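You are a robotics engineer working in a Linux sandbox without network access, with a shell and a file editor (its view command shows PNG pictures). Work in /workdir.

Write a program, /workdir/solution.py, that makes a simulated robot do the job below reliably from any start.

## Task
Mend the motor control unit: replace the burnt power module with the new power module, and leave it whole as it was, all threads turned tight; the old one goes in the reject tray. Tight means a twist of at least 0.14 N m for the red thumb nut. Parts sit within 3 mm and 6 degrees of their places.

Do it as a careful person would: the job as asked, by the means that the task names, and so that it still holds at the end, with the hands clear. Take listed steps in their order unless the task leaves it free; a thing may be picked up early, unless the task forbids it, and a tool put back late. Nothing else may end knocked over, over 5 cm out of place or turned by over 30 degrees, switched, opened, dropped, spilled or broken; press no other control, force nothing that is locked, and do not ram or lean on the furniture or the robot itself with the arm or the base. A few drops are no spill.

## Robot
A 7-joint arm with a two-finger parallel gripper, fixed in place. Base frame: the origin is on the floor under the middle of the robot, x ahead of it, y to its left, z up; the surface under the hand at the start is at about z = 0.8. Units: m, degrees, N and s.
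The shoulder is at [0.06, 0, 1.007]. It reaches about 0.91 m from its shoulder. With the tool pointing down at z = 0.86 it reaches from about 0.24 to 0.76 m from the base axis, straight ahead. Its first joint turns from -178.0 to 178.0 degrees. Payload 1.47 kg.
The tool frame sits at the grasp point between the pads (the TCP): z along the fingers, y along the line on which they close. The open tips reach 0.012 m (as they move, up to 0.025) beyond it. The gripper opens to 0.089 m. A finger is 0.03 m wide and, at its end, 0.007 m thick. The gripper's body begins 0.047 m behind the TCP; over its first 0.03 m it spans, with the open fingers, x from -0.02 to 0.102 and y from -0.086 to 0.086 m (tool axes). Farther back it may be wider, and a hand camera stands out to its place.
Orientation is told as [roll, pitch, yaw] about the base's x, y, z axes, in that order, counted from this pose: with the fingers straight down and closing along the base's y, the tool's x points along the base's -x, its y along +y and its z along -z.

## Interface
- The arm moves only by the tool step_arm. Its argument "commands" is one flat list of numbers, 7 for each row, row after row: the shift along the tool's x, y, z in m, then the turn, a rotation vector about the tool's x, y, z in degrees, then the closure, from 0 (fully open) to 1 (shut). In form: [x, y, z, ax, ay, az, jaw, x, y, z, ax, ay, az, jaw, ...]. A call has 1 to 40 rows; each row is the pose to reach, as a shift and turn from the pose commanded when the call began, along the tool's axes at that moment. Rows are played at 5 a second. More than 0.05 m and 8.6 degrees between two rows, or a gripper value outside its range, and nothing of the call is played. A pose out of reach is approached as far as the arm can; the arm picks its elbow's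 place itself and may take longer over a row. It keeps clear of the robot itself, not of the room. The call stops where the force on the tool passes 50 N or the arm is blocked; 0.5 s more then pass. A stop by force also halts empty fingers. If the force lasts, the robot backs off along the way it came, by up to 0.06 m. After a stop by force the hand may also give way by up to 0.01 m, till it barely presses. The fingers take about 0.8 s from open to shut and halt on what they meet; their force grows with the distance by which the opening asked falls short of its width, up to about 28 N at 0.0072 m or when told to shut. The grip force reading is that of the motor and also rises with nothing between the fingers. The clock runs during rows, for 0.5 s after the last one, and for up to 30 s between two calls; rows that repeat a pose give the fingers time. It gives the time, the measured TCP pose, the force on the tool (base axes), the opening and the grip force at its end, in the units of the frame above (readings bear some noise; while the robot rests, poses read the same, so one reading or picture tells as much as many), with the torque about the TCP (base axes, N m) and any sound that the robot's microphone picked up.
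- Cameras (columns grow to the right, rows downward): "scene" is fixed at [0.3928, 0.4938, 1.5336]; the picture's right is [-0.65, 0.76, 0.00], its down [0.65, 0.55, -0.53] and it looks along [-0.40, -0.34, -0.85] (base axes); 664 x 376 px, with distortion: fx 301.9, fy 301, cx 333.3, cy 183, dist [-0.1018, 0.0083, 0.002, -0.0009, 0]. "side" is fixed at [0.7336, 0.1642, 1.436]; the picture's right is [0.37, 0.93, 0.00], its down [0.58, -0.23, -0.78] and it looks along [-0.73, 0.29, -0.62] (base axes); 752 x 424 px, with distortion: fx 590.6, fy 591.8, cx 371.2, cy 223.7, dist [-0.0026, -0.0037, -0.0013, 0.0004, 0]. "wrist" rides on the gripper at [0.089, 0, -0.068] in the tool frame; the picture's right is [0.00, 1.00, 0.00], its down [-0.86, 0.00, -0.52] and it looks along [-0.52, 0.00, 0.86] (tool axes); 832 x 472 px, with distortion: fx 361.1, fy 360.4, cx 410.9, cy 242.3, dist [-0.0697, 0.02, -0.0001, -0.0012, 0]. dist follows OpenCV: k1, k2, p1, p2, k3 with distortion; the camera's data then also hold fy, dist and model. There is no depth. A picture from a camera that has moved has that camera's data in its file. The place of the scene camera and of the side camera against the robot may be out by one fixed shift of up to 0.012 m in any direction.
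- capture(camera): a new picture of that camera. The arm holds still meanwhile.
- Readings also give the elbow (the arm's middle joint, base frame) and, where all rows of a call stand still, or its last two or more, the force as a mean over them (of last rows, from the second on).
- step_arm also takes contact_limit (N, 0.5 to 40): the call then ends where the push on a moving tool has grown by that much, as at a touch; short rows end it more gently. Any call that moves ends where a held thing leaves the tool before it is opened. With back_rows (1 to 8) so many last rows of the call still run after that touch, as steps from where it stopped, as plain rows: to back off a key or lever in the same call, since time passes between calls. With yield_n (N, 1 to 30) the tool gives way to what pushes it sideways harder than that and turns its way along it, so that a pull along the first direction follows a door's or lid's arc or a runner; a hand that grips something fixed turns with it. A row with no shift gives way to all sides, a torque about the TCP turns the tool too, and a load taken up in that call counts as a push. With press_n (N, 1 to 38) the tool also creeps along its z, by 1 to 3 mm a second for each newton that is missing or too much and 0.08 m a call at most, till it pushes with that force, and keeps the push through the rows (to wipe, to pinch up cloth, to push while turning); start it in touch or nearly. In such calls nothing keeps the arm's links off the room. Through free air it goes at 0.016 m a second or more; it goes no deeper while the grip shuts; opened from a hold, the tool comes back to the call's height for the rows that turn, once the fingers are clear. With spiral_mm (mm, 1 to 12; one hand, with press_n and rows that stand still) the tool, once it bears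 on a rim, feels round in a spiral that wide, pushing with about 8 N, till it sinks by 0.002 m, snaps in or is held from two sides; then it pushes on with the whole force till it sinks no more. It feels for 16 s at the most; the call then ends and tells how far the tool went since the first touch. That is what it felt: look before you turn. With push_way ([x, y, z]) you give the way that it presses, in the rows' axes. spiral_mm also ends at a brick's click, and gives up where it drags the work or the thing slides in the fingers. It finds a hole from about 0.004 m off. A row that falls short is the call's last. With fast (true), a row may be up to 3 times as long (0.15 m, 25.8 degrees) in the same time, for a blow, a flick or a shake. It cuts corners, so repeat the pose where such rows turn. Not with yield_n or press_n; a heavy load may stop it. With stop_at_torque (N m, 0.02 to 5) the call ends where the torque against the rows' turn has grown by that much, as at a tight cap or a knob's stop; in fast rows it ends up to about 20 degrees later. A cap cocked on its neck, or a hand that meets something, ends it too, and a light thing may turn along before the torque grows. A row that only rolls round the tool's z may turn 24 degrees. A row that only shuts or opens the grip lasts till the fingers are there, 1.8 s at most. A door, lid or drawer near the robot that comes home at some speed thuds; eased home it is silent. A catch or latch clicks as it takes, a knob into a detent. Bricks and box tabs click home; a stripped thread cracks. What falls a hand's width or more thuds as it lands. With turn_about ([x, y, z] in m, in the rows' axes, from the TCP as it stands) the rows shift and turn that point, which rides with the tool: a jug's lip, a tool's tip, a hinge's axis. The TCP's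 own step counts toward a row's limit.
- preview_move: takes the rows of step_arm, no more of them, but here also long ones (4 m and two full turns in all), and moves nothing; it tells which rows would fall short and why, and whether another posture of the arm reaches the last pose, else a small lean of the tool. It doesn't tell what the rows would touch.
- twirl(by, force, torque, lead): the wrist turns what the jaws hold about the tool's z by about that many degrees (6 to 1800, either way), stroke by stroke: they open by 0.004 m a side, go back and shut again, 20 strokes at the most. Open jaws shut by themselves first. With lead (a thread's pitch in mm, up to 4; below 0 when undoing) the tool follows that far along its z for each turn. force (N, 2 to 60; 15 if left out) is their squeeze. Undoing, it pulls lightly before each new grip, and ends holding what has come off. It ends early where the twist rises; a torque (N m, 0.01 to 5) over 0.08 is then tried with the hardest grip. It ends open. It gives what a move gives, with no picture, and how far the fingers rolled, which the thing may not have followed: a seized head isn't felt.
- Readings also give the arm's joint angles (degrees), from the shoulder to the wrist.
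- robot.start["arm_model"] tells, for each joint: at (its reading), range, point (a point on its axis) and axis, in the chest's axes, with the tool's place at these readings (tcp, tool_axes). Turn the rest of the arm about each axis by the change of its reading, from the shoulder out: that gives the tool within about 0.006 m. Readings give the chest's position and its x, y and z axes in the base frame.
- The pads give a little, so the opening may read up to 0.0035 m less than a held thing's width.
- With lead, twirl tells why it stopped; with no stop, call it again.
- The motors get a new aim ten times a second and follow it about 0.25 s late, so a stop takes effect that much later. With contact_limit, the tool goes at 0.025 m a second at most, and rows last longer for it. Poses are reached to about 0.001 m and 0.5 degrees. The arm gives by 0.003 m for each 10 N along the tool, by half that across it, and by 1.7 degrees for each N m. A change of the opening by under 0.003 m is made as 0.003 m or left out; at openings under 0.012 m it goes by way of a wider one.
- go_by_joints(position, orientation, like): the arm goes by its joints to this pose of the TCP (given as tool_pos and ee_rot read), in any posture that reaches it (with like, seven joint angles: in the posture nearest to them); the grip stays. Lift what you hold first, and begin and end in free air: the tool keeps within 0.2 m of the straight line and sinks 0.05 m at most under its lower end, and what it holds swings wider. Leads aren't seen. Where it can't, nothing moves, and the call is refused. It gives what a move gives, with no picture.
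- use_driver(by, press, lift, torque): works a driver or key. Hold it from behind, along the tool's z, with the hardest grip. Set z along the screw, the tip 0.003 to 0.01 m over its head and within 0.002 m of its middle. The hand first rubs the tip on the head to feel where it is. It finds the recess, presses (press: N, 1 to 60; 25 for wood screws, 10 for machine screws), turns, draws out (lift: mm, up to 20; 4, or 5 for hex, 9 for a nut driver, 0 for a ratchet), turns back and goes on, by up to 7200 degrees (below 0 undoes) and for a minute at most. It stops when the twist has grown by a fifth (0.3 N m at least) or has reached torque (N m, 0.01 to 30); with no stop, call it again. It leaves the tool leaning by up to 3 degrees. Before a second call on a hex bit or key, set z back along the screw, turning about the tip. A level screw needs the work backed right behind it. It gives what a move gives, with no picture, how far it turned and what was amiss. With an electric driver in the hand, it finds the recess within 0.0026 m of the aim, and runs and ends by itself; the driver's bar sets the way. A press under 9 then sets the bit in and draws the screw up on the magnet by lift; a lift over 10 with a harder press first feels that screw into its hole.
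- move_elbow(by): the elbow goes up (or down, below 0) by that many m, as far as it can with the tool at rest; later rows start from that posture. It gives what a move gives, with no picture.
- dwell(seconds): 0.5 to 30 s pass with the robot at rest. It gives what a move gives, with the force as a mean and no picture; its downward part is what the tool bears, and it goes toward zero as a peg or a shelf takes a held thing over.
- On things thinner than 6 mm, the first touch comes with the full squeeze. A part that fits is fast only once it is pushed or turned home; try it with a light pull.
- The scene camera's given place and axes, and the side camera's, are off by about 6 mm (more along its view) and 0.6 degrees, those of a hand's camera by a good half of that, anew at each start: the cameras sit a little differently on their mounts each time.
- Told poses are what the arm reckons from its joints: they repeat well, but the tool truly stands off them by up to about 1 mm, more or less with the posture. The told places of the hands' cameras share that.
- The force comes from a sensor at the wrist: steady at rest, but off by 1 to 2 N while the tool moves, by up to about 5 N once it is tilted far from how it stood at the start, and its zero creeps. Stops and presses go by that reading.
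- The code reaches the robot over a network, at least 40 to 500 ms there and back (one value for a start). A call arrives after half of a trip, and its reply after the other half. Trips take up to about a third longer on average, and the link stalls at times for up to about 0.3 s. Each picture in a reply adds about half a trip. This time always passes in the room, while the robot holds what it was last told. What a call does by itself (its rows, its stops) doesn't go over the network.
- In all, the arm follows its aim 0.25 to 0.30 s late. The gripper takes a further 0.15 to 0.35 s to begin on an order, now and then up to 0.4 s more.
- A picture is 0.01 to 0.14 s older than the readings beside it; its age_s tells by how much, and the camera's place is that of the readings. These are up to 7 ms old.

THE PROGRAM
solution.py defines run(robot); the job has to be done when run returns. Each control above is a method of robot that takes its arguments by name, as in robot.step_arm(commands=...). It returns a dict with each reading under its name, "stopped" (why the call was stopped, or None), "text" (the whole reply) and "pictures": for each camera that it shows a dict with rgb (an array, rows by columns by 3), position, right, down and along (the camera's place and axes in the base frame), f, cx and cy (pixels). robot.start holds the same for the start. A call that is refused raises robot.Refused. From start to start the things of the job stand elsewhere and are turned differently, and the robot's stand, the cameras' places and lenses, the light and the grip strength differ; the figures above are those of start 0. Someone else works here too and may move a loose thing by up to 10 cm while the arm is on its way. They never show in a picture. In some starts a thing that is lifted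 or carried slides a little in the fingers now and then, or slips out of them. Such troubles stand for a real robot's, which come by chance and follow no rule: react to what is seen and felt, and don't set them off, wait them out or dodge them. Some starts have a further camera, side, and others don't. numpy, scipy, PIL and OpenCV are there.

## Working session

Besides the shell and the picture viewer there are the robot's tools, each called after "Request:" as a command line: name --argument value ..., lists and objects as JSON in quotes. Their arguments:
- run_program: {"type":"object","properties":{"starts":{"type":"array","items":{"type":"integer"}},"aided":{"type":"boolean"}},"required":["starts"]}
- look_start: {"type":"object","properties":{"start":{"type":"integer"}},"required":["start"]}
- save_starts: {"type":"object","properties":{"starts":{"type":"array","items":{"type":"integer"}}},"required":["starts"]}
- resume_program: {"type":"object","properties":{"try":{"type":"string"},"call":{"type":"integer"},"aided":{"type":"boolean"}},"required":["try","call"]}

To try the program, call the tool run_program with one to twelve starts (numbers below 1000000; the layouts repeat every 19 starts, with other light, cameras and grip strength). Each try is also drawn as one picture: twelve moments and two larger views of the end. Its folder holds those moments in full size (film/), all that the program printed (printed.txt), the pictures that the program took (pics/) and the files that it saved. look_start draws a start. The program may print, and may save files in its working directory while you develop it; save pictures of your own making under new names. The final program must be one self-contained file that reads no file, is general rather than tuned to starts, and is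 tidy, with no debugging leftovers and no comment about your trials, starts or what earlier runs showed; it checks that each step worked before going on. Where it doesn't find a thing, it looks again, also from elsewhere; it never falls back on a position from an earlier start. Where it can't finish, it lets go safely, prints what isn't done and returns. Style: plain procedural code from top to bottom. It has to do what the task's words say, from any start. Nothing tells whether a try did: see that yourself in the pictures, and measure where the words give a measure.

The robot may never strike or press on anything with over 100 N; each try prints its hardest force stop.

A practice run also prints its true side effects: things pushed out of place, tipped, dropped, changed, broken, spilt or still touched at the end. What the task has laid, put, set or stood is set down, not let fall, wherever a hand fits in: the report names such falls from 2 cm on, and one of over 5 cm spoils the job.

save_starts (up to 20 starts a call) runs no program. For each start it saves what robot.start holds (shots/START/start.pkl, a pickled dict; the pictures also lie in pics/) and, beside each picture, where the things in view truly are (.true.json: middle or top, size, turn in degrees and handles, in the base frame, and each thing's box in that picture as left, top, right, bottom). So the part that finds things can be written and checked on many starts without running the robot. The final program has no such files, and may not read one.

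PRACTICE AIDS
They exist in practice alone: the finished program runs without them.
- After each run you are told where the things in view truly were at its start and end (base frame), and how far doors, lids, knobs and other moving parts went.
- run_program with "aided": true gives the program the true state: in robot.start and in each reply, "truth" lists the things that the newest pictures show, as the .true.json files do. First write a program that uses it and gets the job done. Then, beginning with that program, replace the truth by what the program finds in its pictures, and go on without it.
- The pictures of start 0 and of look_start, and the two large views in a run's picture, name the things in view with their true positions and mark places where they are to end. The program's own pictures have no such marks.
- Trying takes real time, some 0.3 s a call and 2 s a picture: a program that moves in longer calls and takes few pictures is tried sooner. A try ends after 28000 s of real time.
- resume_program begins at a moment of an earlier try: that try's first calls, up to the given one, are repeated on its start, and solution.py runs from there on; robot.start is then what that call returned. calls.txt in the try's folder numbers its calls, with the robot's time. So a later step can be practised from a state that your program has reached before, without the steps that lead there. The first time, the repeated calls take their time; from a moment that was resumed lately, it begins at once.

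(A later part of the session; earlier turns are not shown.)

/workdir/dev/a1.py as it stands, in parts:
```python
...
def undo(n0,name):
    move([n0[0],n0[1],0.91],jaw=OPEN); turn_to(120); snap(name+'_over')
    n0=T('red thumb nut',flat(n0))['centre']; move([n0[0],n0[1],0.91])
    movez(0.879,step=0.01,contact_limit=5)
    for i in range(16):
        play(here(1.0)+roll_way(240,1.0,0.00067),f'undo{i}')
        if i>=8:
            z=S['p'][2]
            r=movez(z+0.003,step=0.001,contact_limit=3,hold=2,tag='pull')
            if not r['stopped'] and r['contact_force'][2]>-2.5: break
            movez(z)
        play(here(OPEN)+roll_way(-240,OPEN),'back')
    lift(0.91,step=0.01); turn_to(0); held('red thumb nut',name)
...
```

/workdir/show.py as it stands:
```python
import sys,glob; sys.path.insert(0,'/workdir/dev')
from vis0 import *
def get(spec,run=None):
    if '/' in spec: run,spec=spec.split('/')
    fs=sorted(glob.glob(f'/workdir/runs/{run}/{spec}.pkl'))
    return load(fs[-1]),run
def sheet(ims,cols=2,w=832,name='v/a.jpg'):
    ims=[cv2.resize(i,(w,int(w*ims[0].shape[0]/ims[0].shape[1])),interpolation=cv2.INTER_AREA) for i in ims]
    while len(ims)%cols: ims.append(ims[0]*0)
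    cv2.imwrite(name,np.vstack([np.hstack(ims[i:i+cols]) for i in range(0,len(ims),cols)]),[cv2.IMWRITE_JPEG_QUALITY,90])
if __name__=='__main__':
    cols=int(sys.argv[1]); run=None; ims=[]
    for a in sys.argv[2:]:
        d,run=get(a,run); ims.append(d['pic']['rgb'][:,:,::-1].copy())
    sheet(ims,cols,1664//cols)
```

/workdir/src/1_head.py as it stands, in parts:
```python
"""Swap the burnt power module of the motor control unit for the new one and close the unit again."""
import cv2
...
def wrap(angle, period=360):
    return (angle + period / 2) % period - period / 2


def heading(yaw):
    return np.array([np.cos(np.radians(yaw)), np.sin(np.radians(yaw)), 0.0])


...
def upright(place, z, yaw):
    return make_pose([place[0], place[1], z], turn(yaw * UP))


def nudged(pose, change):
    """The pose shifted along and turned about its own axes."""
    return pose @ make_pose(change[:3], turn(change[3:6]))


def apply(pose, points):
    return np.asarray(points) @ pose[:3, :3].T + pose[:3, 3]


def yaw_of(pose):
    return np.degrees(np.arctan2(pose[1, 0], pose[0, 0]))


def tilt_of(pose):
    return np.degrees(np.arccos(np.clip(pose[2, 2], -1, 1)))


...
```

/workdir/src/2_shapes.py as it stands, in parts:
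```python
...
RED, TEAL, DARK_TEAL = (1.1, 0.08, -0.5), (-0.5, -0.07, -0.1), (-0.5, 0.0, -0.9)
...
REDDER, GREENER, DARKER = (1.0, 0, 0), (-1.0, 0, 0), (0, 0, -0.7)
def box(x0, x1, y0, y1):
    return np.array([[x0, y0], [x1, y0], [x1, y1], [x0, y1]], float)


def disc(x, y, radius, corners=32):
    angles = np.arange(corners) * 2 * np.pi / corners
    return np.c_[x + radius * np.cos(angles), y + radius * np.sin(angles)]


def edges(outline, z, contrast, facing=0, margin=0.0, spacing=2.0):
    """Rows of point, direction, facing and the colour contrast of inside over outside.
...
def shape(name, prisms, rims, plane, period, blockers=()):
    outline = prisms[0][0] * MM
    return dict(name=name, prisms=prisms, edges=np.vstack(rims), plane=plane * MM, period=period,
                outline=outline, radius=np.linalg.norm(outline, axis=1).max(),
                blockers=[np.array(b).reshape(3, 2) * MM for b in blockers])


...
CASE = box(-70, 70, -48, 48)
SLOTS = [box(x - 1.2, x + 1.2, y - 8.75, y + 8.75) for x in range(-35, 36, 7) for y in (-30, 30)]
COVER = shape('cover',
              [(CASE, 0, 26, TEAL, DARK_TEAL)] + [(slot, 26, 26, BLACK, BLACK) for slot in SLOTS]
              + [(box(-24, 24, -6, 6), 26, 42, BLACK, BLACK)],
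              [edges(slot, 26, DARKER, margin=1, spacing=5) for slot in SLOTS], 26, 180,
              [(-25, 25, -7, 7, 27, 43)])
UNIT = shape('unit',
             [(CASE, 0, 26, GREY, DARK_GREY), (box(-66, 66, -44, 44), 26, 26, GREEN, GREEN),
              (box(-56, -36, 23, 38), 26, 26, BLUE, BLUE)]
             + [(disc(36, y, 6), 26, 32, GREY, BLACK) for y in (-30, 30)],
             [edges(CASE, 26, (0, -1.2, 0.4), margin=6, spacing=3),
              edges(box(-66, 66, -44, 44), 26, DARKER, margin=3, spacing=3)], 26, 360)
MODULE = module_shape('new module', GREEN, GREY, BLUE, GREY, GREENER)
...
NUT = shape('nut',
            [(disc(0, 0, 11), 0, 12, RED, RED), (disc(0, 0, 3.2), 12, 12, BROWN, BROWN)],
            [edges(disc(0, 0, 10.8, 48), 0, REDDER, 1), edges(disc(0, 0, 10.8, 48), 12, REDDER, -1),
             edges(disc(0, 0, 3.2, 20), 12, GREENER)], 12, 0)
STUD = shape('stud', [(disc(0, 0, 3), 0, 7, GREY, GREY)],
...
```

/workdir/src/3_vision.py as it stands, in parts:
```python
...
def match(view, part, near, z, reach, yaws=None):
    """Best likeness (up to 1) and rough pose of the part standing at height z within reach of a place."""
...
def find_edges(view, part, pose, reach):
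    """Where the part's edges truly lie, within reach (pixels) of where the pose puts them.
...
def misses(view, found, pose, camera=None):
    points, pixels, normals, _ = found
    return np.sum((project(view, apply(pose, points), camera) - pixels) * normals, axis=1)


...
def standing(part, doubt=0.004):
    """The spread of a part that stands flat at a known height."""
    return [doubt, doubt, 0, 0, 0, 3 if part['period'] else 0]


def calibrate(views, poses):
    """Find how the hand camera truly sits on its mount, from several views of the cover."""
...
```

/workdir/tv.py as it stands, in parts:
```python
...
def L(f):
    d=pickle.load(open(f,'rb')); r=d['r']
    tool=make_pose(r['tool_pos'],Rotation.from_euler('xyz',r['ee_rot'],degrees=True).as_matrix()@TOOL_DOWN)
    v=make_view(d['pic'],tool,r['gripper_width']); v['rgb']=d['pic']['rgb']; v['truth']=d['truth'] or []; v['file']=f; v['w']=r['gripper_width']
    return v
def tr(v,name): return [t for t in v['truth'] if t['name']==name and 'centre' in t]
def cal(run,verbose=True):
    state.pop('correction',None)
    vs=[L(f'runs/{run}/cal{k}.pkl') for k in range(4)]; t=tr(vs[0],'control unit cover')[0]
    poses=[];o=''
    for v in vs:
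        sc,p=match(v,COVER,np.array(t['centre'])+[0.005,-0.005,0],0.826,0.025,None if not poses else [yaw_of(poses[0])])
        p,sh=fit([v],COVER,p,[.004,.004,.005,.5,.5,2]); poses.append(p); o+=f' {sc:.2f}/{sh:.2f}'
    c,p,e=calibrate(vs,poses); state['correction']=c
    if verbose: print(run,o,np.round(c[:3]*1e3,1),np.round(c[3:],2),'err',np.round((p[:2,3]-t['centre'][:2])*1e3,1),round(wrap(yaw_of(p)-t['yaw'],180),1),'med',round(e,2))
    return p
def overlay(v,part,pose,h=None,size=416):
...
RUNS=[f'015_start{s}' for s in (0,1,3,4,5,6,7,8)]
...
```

```bash
cd /workdir && python - <<'EOF'
import re
s=open('src/2_shapes.py').read()
s=s.replace("[edges(slot, 26, DARKER, margin=1, spacing=5) for slot in SLOTS], 26, 180,","[edges(slot, 26, DARKER, margin=1, spacing=5) for slot in SLOTS]\n              + [edges(CASE, 26, GREENER, -1, margin=8, spacing=4)], 26, 180,")
open('src/2_shapes.py','w').write(s)
s=open('tv.py').read()
s=s.replace("        p,sh=fit([v],COVER,p,[.004,.004,.005,.5,.5,2]); poses.append(p); o+=f' {sc:.2f}/{sh:.2f}'\n    c,p,e=calibrate(vs,poses); state['correction']=c",
"""        p,sh=max((fit([v],COVER,nudged(p,[dx,0,0,0,0,0]),[.004,.004,.006,.5,.5,2],(7,4,2)) for dx in(0,-.007,.007)),key=lambda x:x[1]); poses.append(p); o+=f' {sc:.2f}/{sh:.2f}'
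    c,p,e=calibrate(vs,poses); state['correction']=c""")
open('tv.py','w').write(s)
EOF
python tv.py; cat > t2.py <<'EOF'
from tv import *
from collections import defaultdict
def dims(v,part,pose,acc,key):
    pts,pix,n,_=find_edges(v,part,pose,2)
    m=-misses(v,(pts,pix,n,0),pose)
    scale=np.linalg.norm(apply(pose,pts)-v['camera'][:3,3],axis=1)/361*1e3
    for p,x in zip(pts*1e3,m*scale): acc[key(p)].append(x)
def rep(acc): print({k:(round(float(np.median(a)),2),len(a)) for k,a in sorted(acc.items())})
AC=defaultdict(list);AN=defaultdict(list);AM=defaultdict(list);AU=defaultdict(list)
def test(v,part,name,z,acc,key):
    ts=[t for t in tr(v,name) if gap(t['centre'],v['tool'][:3,3])<0.03]
    if not ts: return ''
    t=ts[0]; near=np.array(t['centre'])+np.random.uniform(-.008,.008,3)
    sc,p=match(v,part,near,z,0.015); p2,sh=fit([v],part,p,standing(part))
    if acc is not None: dims(v,part,p2,acc,key)
    e=(p2[:2,3]-t['centre'][:2])*1e3
    return f" {sc:.2f}/{sh:.2f}({e[0]:.1f},{e[1]:.1f}"+(f",{wrap(yaw_of(p2)-t['yaw'],part['period']):.1f})" if part['period'] else ')')
for r in RUNS:
    cal(r,False); G=lambda pat:[L(f) for f in sorted(glob.glob(f'runs/{r}/{pat}.pkl'))]
    print(r[9:],'cov',*[test(v,COVER,'control unit cover',z,AC,lambda p:'out%d'%(abs(p[0])>69) if abs(p[0])>60 or abs(p[1])>47 else 'end' if abs(abs(p[1])-30)>8.7 else 'side') for pat,z in(('cov2_look*',.8),('closed',.826)) for v in G(pat)[-1:]],
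      'nut',*[test(v,NUT,'red thumb nut',z,AN,lambda p:(round(p[2]),round(np.hypot(*p[:2])))) for pat,z in(('n0_over',.852),('nut0_look*',.8)) for v in G(pat)[-1:]],
      'mod',*[test(v,MODULE,'power module',.8,AM,lambda p:'x' if abs(p[0])>18.9 else 'y+' if p[1]>0 else 'y-') for v in G('new_look*')[-2:]],
      'unit',*[test(v,UNIT,'motor control unit',.8,AU,lambda p:'ox' if abs(p[0])>69 else 'oy' if abs(p[1])>47 else 'ix' if abs(p[0])>65.9 else 'iy') for v in G('open0')+G('sock0')])
for a in (AC,AN,AM,AU): rep(a)
EOF
python t2.py
```

```text
015_start0  0.74/0.98 0.62/0.94 0.58/0.95 0.68/0.95 [-1.8  6.6  3.6] [-0.04  0.05  0.06] err [ 0.1 -0.4] 0.0 med 0.33
015_start1  0.76/0.98 0.71/0.98 0.65/0.98 0.66/0.98 [-0.9 -2.2 -1.6] [0.13 0.02 0.03] err [-0.6 -0.3] 0.7 med 0.19
015_start3  0.75/0.98 0.66/0.98 0.64/0.97 0.69/0.96 [-1.7  0.8  4.1] [-0.35  0.2   0.13] err [-0.3  0.9] -0.9 med 0.24
015_start4  0.66/0.98 0.54/0.94 0.71/0.98 0.64/0.98 [ 0.6  5.  -1.1] [-0.06 -0.03 -0.03] err [-0.   0.2] -0.2 med 0.34
015_start5  0.75/0.98 0.65/0.98 0.59/0.98 0.67/0.98 [ 0.6 -3.6  4.3] [-0.33  0.01 -0.  ] err [ 0.3 -0.1] 0.2 med 0.25
015_start6  0.68/0.98 0.53/0.96 0.67/0.98 0.62/0.98 [ 2.1  1.5 -7.2] [-0.2   0.2   0.07] err [-0.3  0.2] 0.7 med 0.32
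015_start7  0.73/0.98 0.60/0.96 0.63/0.97 0.69/0.97 [-1.2 -0.7  5.4] [-0.04  0.21  0.11] err [-0.2  0.2] -1.1 med 0.45
015_start8  0.72/0.98 0.66/0.98 0.74/0.98 0.71/0.98 [ 4.1 -1.5 -0.6] [0.21 0.18 0.06] err [-0.8 -0.9] -0.1 med 0.2
006_start0  0.75/0.98 0.62/0.94 0.57/0.95 0.68/0.95 [-1.3  6.2  3.4] [-0.13 -0.12 -0.01] err [ 0.2 -0.3] 0.1 med 0.36
006_start2  0.73/0.98 0.65/0.97 0.74/0.98 0.70/0.98 [-0.2  0.8  0.3] [ 0.08 -0.16 -0.08] err [0.9 0.9] -0.9 med 0.23
006_start13  0.65/0.98 0.49/0.96 0.59/0.98 0.61/0.97 [ 1.7  0.2 -8.7] [-0.02  0.1   0.04] err [0.1 0.9] -0.4 med 0.21
0.7379665374755859
0 cov  0.81/1.00(0.2,-0.5,-0.3)  0.75/0.98(0.0,-0.5,0.1) nut  0.85/0.54(-0.7,-0.4)  0.89/0.50(-0.2,0.3) mod  0.93/1.00(-0.5,-0.4,-0.1)  0.87/0.96(-0.8,-0.0,0.0) unit  0.84/0.52(0.9,-0.2,0.2)  0.84/0.74(-0.3,-0.3,-0.1)
1 cov  0.76/1.00(-0.3,-0.3,0.1)  0.77/0.99(-0.7,-0.1,0.7) nut  0.83/0.59(-0.0,0.3)  0.88/0.53(-1.5,-1.4) mod  0.93/1.00(-0.4,-0.1,-0.1)  0.90/1.00(-0.5,0.4,0.2) unit  0.80/0.88(-0.4,-0.6,0.8)  0.85/0.91(-0.7,0.0,-0.2)
3 cov  0.79/1.00(-0.8,1.0,-0.5)  0.79/1.00(-0.1,0.1,-0.3) nut  0.87/0.60(-0.8,0.1)  0.88/0.40(-0.3,0.6) mod  0.92/1.00(-0.5,0.6,-0.8)  0.86/1.00(-0.6,0.3,-0.9) unit  0.81/0.94(0.0,0.9,-0.7)  0.84/0.95(0.1,0.6,-0.7)
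4 cov  0.77/1.00(0.6,-0.4,-0.5)  0.79/1.00(-0.2,-0.3,-0.3) nut  0.74/0.50(0.2,0.1)  0.89/0.50(0.2,-0.0) mod  0.89/1.00(-0.2,0.5,-0.4)  0.80/0.95(-0.7,0.6,-0.2) unit  0.84/0.67(0.1,0.6,-0.2)  0.85/0.67(0.1,0.4,-0.3)
5 cov  0.79/0.99(-0.3,-0.2,-0.0)  0.74/0.99(-0.2,0.3,-0.1) nut  0.82/0.62(-0.2,0.1)  0.88/0.40(0.4,0.7) mod  0.91/1.00(-0.2,0.4,0.0)  0.92/1.00(0.1,0.9,0.1) unit  0.79/0.92(-0.5,0.0,0.0)  0.83/0.85(-0.3,0.9,0.2)
6 cov  0.77/1.00(-0.1,-0.2,0.5)  0.81/0.98(-0.6,0.2,0.7) nut  0.80/0.51(-1.1,0.2)  0.79/0.69(-1.9,-2.0) mod  0.86/0.98(-1.4,-0.5,0.3)  0.94/0.93(-0.1,-0.4,0.9) unit  0.84/0.75(-0.2,0.4,0.8)  0.85/0.74(-0.4,0.4,0.4)
7 cov  0.80/1.00(-0.1,0.4,-0.6)  0.77/1.00(0.0,0.1,-0.9) nut  0.87/0.60(-0.9,0.2)  0.89/0.43(-0.6,0.5) mod  0.90/1.00(-0.9,-0.1,-0.6)  0.83/1.00(-0.8,-0.2,-0.3) unit  0.83/0.62(0.0,0.1,-1.5)  0.85/0.65(-0.3,0.5,-0.9)
8 cov  0.77/1.00(-0.4,-0.5,-0.2)  0.79/1.00(-0.5,-0.4,0.1) nut  0.79/0.51(-0.4,-1.7)  0.87/0.41(-1.1,-0.8) mod  0.88/1.00(-0.6,-0.6,0.1)  0.93/1.00(-0.1,0.0,0.4) unit  0.80/0.96(-0.4,-1.1,-0.1)  0.80/0.92(-0.5,-0.9,-0.0)
{'end': (-0.01, 559), 'out0': (0.01, 635), 'out1': (0.03, 268), 'side': (-0.11, 1415)}
{(0, 11): (-0.42, 116), (12, 3): (-0.44, 264), (12, 11): (-0.0, 393)}
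{'x': (-0.01, 711), 'y+': (-0.02, 311), 'y-': (-0.03, 99)}
{'ix': (-0.2, 795), 'iy': (-0.23, 1169), 'ox': (0.51, 824), 'oy': (0.36, 1166)}
```

```bash
cd /workdir && sed -i 's/edges(disc(0, 0, 3.2, 20), 12, GREENER)/edges(disc(0, 0, 2.9, 24), 12, GREENER)/; s/(disc(0, 0, 3.2), 12, 12/(disc(0, 0, 3), 12, 12/' src/2_shapes.py && cat > t3.py <<'EOF'
from tv import *
ims=[]
for s,pat,part,name,z in [(8,'nut0_look*',NUT,'red thumb nut',.8),(1,'nut0_look*',NUT,'red thumb nut',.8),(6,'nut0_look*',NUT,'red thumb nut',.8),(8,'n0_over',NUT,'red thumb nut',.852),(0,'open0',UNIT,'motor control unit',.8),(7,'sock0',UNIT,'motor control unit',.8)]:
    r=f'015_start{s}'; cal(r,False); v=L(sorted(glob.glob(f'runs/{r}/{pat}.pkl'))[-1])
    t=min(tr(v,name),key=lambda t:gap(t['centre'],v['tool'][:3,3]))
    sc,p=match(v,part,t['centre'],z,0.015); p,sh=fit([v],part,p,standing(part)); print(round(sh,2),end=' ')
    ims.append(overlay(v,part,p,size=554))
sheet(ims,3,554)
EOF
python t3.py
```

```text
0.6 0.46 0.68 0.62 0.52 0.65 
```

View /workdir/v/a.jpg

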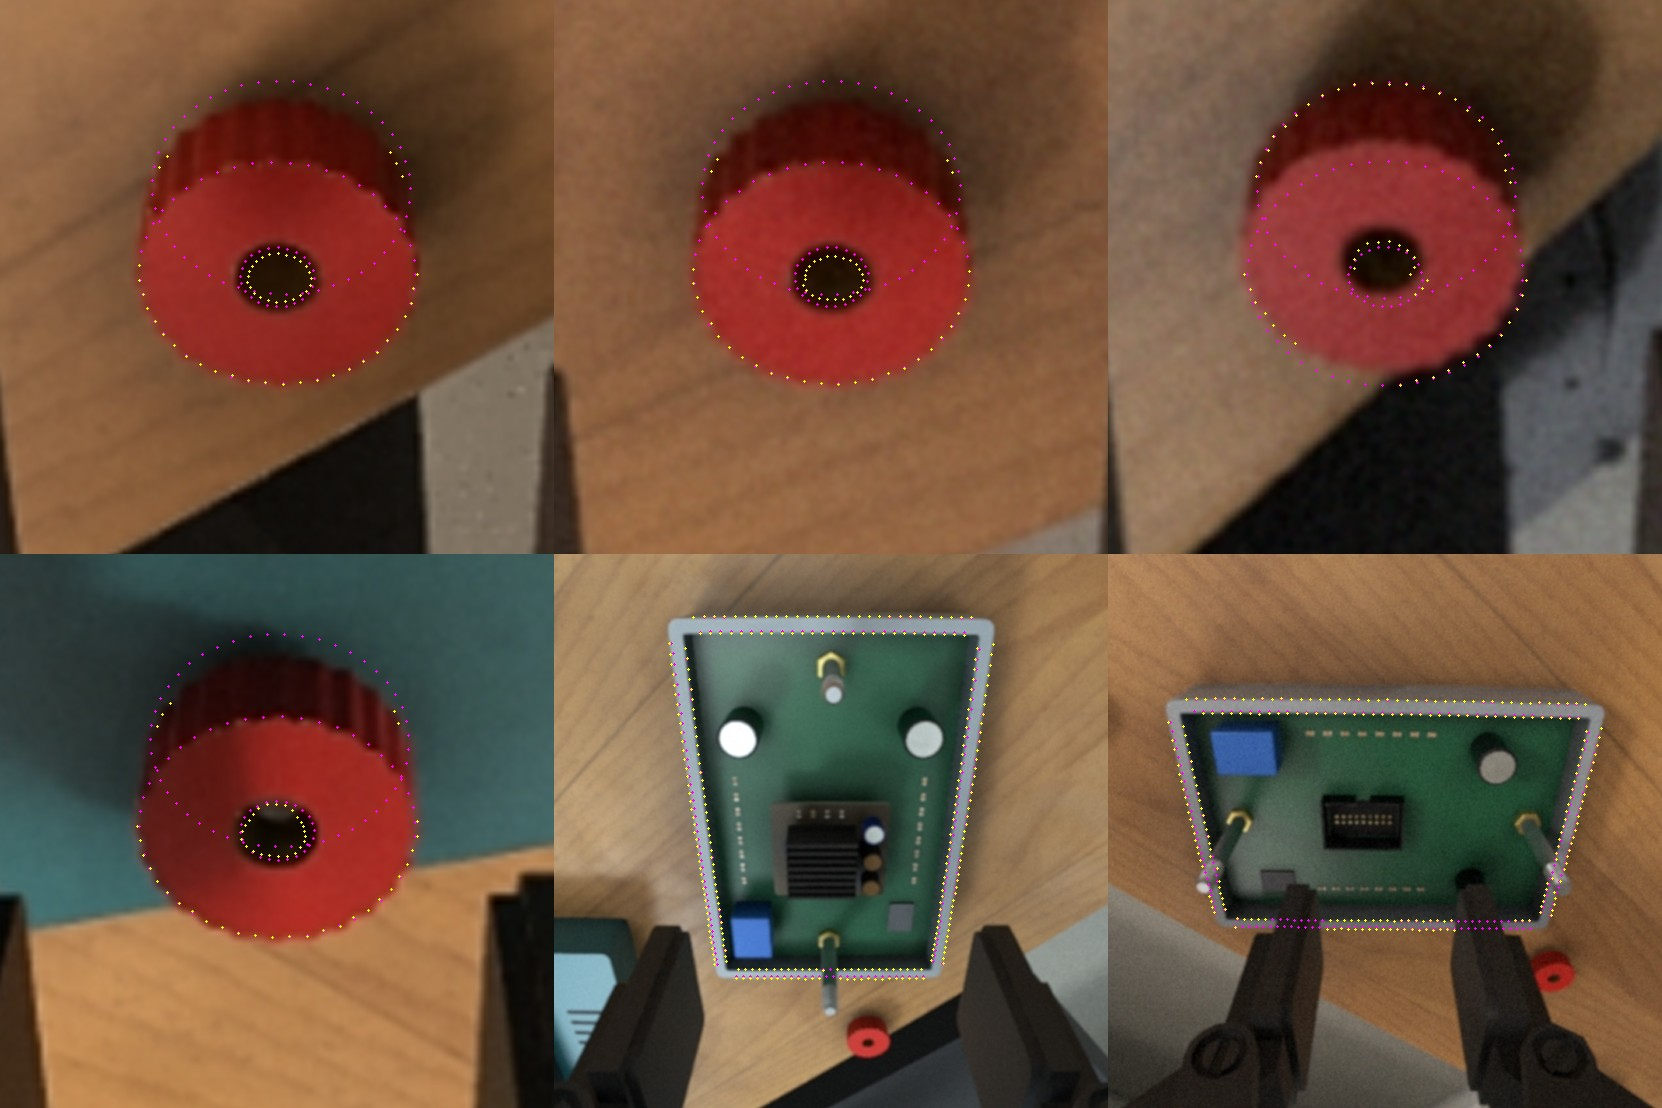

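```bash
cd /workdir && python - <<'EOF'
s=open('src/2_shapes.py').read()
s=s.replace("[(disc(0, 0, 11), 0, 12, RED, RED)","[(disc(0, 0, 11), 3, 12, RED, RED)").replace("edges(disc(0, 0, 10.8, 48), 0, REDDER, 1)","edges(disc(0, 0, 10.8, 48), 3, REDDER, 1)").replace("edges(disc(0, 0, 2.9, 24), 12, GREENER)","edges(disc(0, 0, 2.9, 24), 12, (-0.6, 0, -0.4))")
s=s.replace("edges(CASE, 26, (0, -1.2, 0.4), margin=6, spacing=3)","edges(box(-70.5, 70.5, -48.4, 48.4), 26, (0, -1.2, 0.4), margin=6, spacing=3)").replace("edges(box(-66, 66, -44, 44), 26, DARKER","edges(box(-65.8, 65.8, -43.8, 43.8), 26, DARKER")
open('src/2_shapes.py','w').write(s)
EOF
python t2.py | sed -E 's/cov.*nut/nut/; s/mod.*unit/unit/'; cat > t4.py <<'EOF'
from tv import *
def held(v,part,name,h,spread,tz):
    T=v['tool']; t=min(tr(v,name),key=lambda t:gap(t['centre'],T[:3,3])+abs(t['centre'][2]-T[2,3]))
    ty=yaw_of(T)+180
    yaw=ty+round(wrap(t['yaw']-ty)/90)*90 if part['period'] else ty
    best=[]
    for dz in (0,-.003,-.006):
        g=upright(T[:3,3]-(0.004*heading(yaw+90) if part is MODULE else 0),T[2,3]-tz+dz,yaw)
        best.append(fit([v],part,g,spread,(8,4,2)))
    p,sh=max(best,key=lambda x:x[1])
    e=T[:3,:3].T@(apply(p,[0,0,h])-t['centre'])*1e3
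    loc=apply(np.linalg.inv(T),apply(p,[0,0,h]))*1e3
    return p,f"{sh:.2f}({e[0]:.1f},{e[1]:.1f},{e[2]:.1f})[{loc[0]:.1f},{loc[1]:.1f},{loc[2]:.1f}]"+(f"t{tilt_of(p):.1f}/{t['tilt']}" if part['period'] else '')
ims=[]
for r in RUNS:
    cal(r,False); G=lambda pat:[L(f) for f in sorted(glob.glob(f'runs/{r}/{pat}.pkl'))]
    o=r[9:]+' nut '
    for v in G('s0_held*')+G('s0_over'):
        p,s=held(v,NUT,'red thumb nut',.006,[.002,.001,.003,0,0,0],.027); o+=s+' '
    if len(ims)<12: ims.append(overlay(v,NUT,p))
    o+='mod '
    for v in G('new_held*')+G('new2_held*'):
        p,s=held(v,MODULE,'power module',.01225,[.001,.002,.004,3,.3,.5],.0365); o+=s+' '
    if len(ims)<12: ims.append(overlay(v,MODULE,p))
    o+='cov '
    for v in G('cov3_held*'):
        p,s=held(v,COVER,'control unit cover',.021,[.002,.001,.004,1,3,1],.0515); o+=s+' '
    print(o)
sheet(ims,4,416)
EOF
python t4.py
```

```text
0 nut  0.88/0.99(-0.6,-0.4)  0.91/1.00(-0.1,-0.0) unit  0.83/0.99(0.4,-0.3,0.1)  0.84/0.94(-0.2,-0.2,0.1)
1 nut  0.86/1.00(-0.1,0.4)  0.90/1.00(-0.5,0.2) unit  0.80/0.99(-0.7,-0.5,0.7)  0.85/0.94(-0.8,-0.2,-0.2)
3 nut  0.89/1.00(-0.7,0.1)  0.89/1.00(-0.4,0.5) unit  0.81/0.99(-0.1,0.7,-0.8)  0.84/0.96(0.1,0.6,-0.7)
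4 nut  0.80/0.97(0.1,0.1)  0.91/0.97(0.3,-0.3) unit  0.84/0.95(-0.2,0.3,-0.3)  0.85/0.94(-0.0,0.1,-0.2)
5 nut  0.87/1.00(-0.2,0.2)  0.90/1.00(0.3,0.5) unit  0.79/0.99(-0.8,-0.1,0.1)  0.83/0.94(-0.4,0.7,0.3)
6 nut  0.83/0.88(-0.9,0.4)  0.80/0.83(-0.8,-0.9) unit  0.84/0.97(-0.3,0.2,0.7)  0.85/0.95(-0.6,0.3,0.7)
7 nut  0.88/0.97(-0.7,0.1)  0.90/0.99(-0.6,0.2) unit  0.83/0.99(-0.1,0.0,-1.1)  0.85/0.95(-0.3,0.1,-0.8)
8 nut  0.84/1.00(-0.5,-1.5)  0.91/0.99(-1.1,-0.8) unit  0.80/0.97(-0.5,-1.1,-0.1)  0.80/0.94(-0.6,-0.9,0.0)
{'end': (-0.01, 559), 'out0': (0.01, 635), 'out1': (0.03, 268), 'side': (-0.11, 1415)}
{(3, 11): (-0.1, 353), (12, 3): (-0.12, 384), (12, 11): (-0.06, 413)}
{'x': (-0.01, 711), 'y+': (-0.01, 311), 'y-': (-0.03, 99)}
{'iy': (-0.04, 1970), 'ox': (0.02, 829), 'oy': (0.03, 1172)}
0 nut 0.71(-2.0,0.4,1.5)[-1.4,0.6,22.4] 0.76(-1.4,0.4,1.1)[-0.5,0.2,21.1] mod 1.00(-0.6,-0.4,-1.5)[-4.8,0.0,21.7]t0.6/0 1.00(-0.2,0.1,-0.9)[-4.8,0.1,22.2]t0.6/0 cov 0.99(0.1,-0.2,-0.3)[0.2,0.0,29.8]t0.4/0 
1 nut 0.74(0.5,0.8,0.2)[1.4,0.8,21.6] 0.75(0.8,0.6,-0.2)[0.6,-0.0,20.9] mod 1.00(-0.7,0.3,-2.1)[-4.8,0.0,21.9]t0.6/0 1.00(0.6,0.3,-0.8)[-4.5,-0.0,22.7]t0.4/0 cov 0.99(-0.6,-0.6,0.4)[0.2,0.9,30.1]t0.2/0 
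3 nut 0.76(-0.6,0.3,1.1)[-0.9,0.1,22.3] 0.74(0.2,0.5,1.1)[-0.9,0.2,21.6] mod 1.00(-1.5,-0.5,0.9)[-4.7,0.1,24.6]t0.6/0 1.00(-0.7,-0.1,0.5)[-4.2,-0.0,24.1]t0.1/1 cov 1.00(0.0,-1.3,-0.2)[-0.2,-0.7,31.4]t0.3/0 
4 nut 0.64(-0.3,0.1,-0.1)[-1.0,-0.1,20.8] 0.64(-0.2,-0.5,0.5)[-0.8,0.1,20.6] mod 0.94(-3.2,-0.1,3.1)[-1.8,-0.2,28.7]t1.8/0 0.46(2.9,0.0,-0.1)[3.5,-0.2,25.8]t0.2/0 cov 1.00(0.1,0.3,0.1)[0.2,-0.1,31.4]t0.6/1 
5 nut 0.71(0.7,0.7,-1.0)[0.6,0.2,20.1] 0.69(0.1,0.2,-0.3)[-0.4,-0.1,20.6] mod 1.00(-1.0,-0.9,-0.7)[-3.9,-0.1,24.2]t0.1/0 1.00(-0.9,-0.1,-0.4)[-4.8,0.4,28.5]t0.1/5 cov 0.97(-0.7,-0.1,-0.8)[-0.5,0.4,31.8]t0.2/0 
6 nut 0.63(1.9,0.8,-1.6)[1.9,0.8,19.1] 0.63(3.7,0.3,-3.5)[3.9,0.2,17.0] mod 1.00(0.1,-0.5,-1.8)[-3.8,0.1,24.2]t0.1/0 1.00(0.2,-0.2,-1.8)[-3.9,0.0,24.6]t0.1/0 cov 1.00(-0.2,0.0,0.4)[0.5,0.6,31.1]t0.1/0 
7 nut 0.71(-0.1,0.9,1.8)[0.4,0.4,22.1] 0.79(-0.7,0.4,1.1)[0.3,0.1,21.7] mod 1.00(-1.1,-0.6,-0.8)[-4.5,-0.0,22.9]t0.4/0 1.00(-0.6,0.2,0.1)[-4.1,-0.1,23.9]t0.1/0 cov 0.99(-0.3,-0.5,-0.5)[-0.0,-0.3,30.4]t0.3/0 
8 nut 0.77(-0.3,-1.2,0.3)[-1.0,-1.0,20.5] 0.78(1.2,-1.2,-0.9)[0.3,-0.6,19.3] mod 1.00(0.4,0.3,-0.3)[-4.3,0.0,23.5]t0.2/0 1.00(-1.4,0.0,-1.1)[-4.4,-0.0,23.3]t0.3/1 cov 1.00(-0.2,-0.8,0.1)[0.0,-0.1,29.4]t0.2/0 
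```

View /workdir/v/a.jpg

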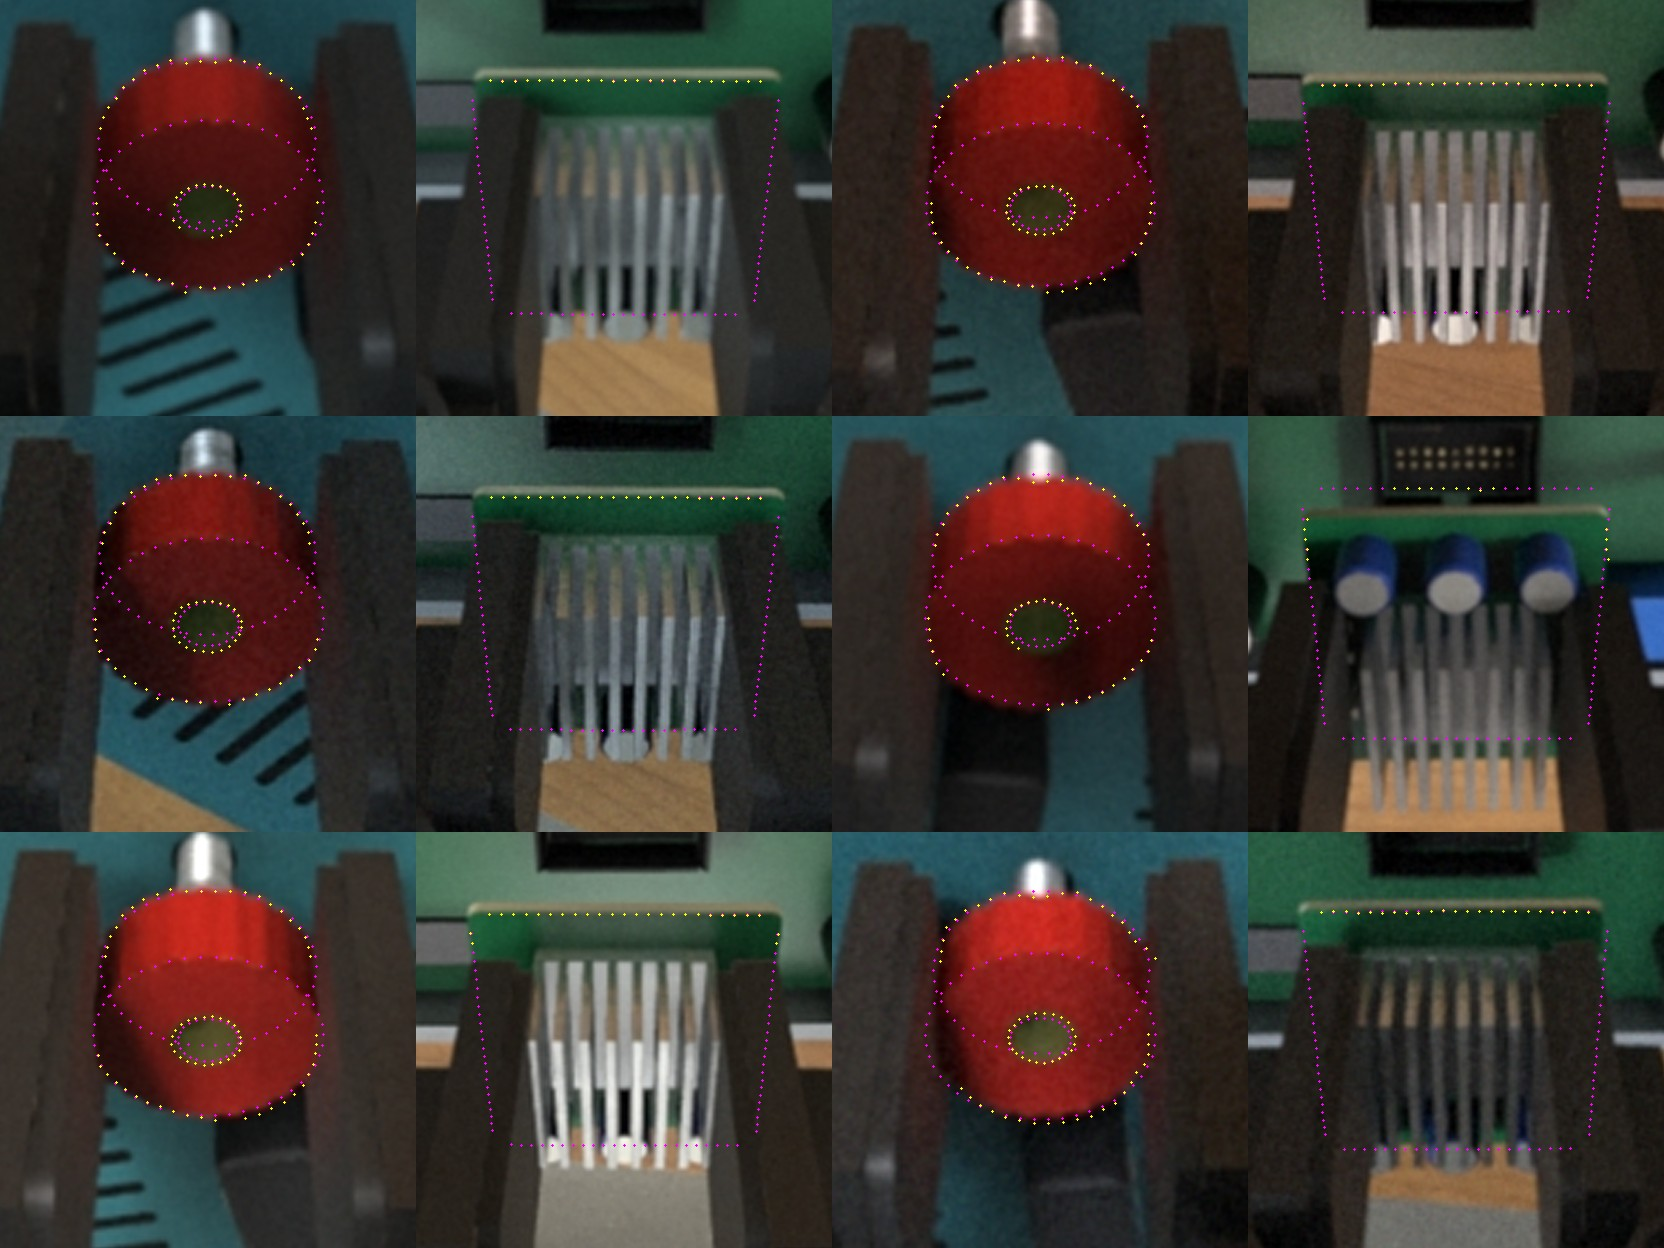

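```bash
cd /workdir && cat > t5.py <<'EOF'
from tv import *
STUD = shape('stud', [(disc(0, 0, 3), 0, 7, GREY, GREY)],
             [edges(disc(0, 0, 2.9, 24), 6.3, (1.0, 0, 0.2), -1)], 7, 0)
ims=[]
for r in RUNS:
    cal(r,False); G=lambda pat:[L(f) for f in sorted(glob.glob(f'runs/{r}/{pat}.pkl'))]
    o=r[9:]
    for v in G('s0_held*')+G('s1_held*')+G('closed'):
        u=tr(v,'motor control unit')[0]; c=tr(v,'control unit cover')[0]
        cp,sh=fit([v],COVER,upright(c['centre'],.826,c['yaw']),standing(COVER))
        ss=[np.array(u['centre'])+k*.055*heading(u['yaw']) for k in(-1,1)]
        if 'closed' not in v['file']: ss=[min(ss,key=lambda s:gap(s,v['tool'][:3,3]))]
        for s in ss:
            hole=min([apply(cp,[k*.055,0,0]) for k in(-1,1)],key=lambda q:gap(q,s))
            p,sh=fit([v],STUD,upright(hole,.852,0),standing(STUD,.0015),(4,3,2))
            e=(p[:3,3]-s)*1e3; h=(p[:3,3]-hole)*1e3
            o+=f" {sh:.2f}({e[0]:.1f},{e[1]:.1f})h({h[0]:.1f},{h[1]:.1f})"
            if len(ims)<24: ims.append(overlay(v,STUD,p,26,277))
    print(o)
sheet(ims,6,277)
EOF
python t5.py
```

```text
0 1.00(-0.1,0.1)h(0.3,-0.5) 1.00(-0.5,0.6)h(0.2,-0.7) 1.00(-1.3,-1.0)h(-0.4,-1.4) 0.92(-0.3,0.5)h(0.8,-0.0)
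1 1.00(-0.6,-0.8)h(-0.2,0.9) 1.00(0.2,-0.1)h(-0.2,0.8) 0.83(-1.3,-1.5)h(-0.8,0.2) 0.85(-0.5,0.6)h(0.4,1.1)
3 1.00(-1.1,0.6)h(-1.2,-0.2) 1.00(-0.7,0.6)h(-0.3,-0.6) 0.85(-1.6,0.7)h(-1.3,-0.6) 0.69(-0.0,0.8)h(-0.1,-0.1)
4 1.00(0.1,0.2)h(-0.6,0.3) 1.00(-0.1,-0.3)h(0.2,0.7) 0.92(-0.6,0.1)h(-0.4,0.1) 1.00(0.0,-0.4)h(0.2,0.2)
5 1.00(-0.6,0.4)h(0.3,0.1) 1.00(-0.8,1.3)h(0.1,1.0) 0.77(-2.0,-0.2)h(-0.8,-0.5) 0.85(-0.3,0.9)h(0.9,0.7)
6 1.00(-0.1,-0.7)h(-0.0,-0.4) 1.00(0.6,0.1)h(0.5,-0.6) 0.85(-0.5,-1.4)h(-0.1,-0.9) 1.00(-0.2,0.1)h(0.5,-0.8)
7 1.00(-0.2,-0.0)h(0.3,-0.5) 1.00(-0.7,0.2)h(-0.6,0.4) 1.00(-1.1,-0.3)h(-0.6,-1.0) 0.92(0.9,-0.2)h(0.3,0.4)
8 1.00(-0.3,-0.7)h(0.0,0.4) 1.00(-0.7,-0.5)h(0.1,-0.1) 0.58(-0.8,-0.7)h(-0.3,-0.3) 1.00(-0.3,-0.6)h(0.1,-0.3)
```

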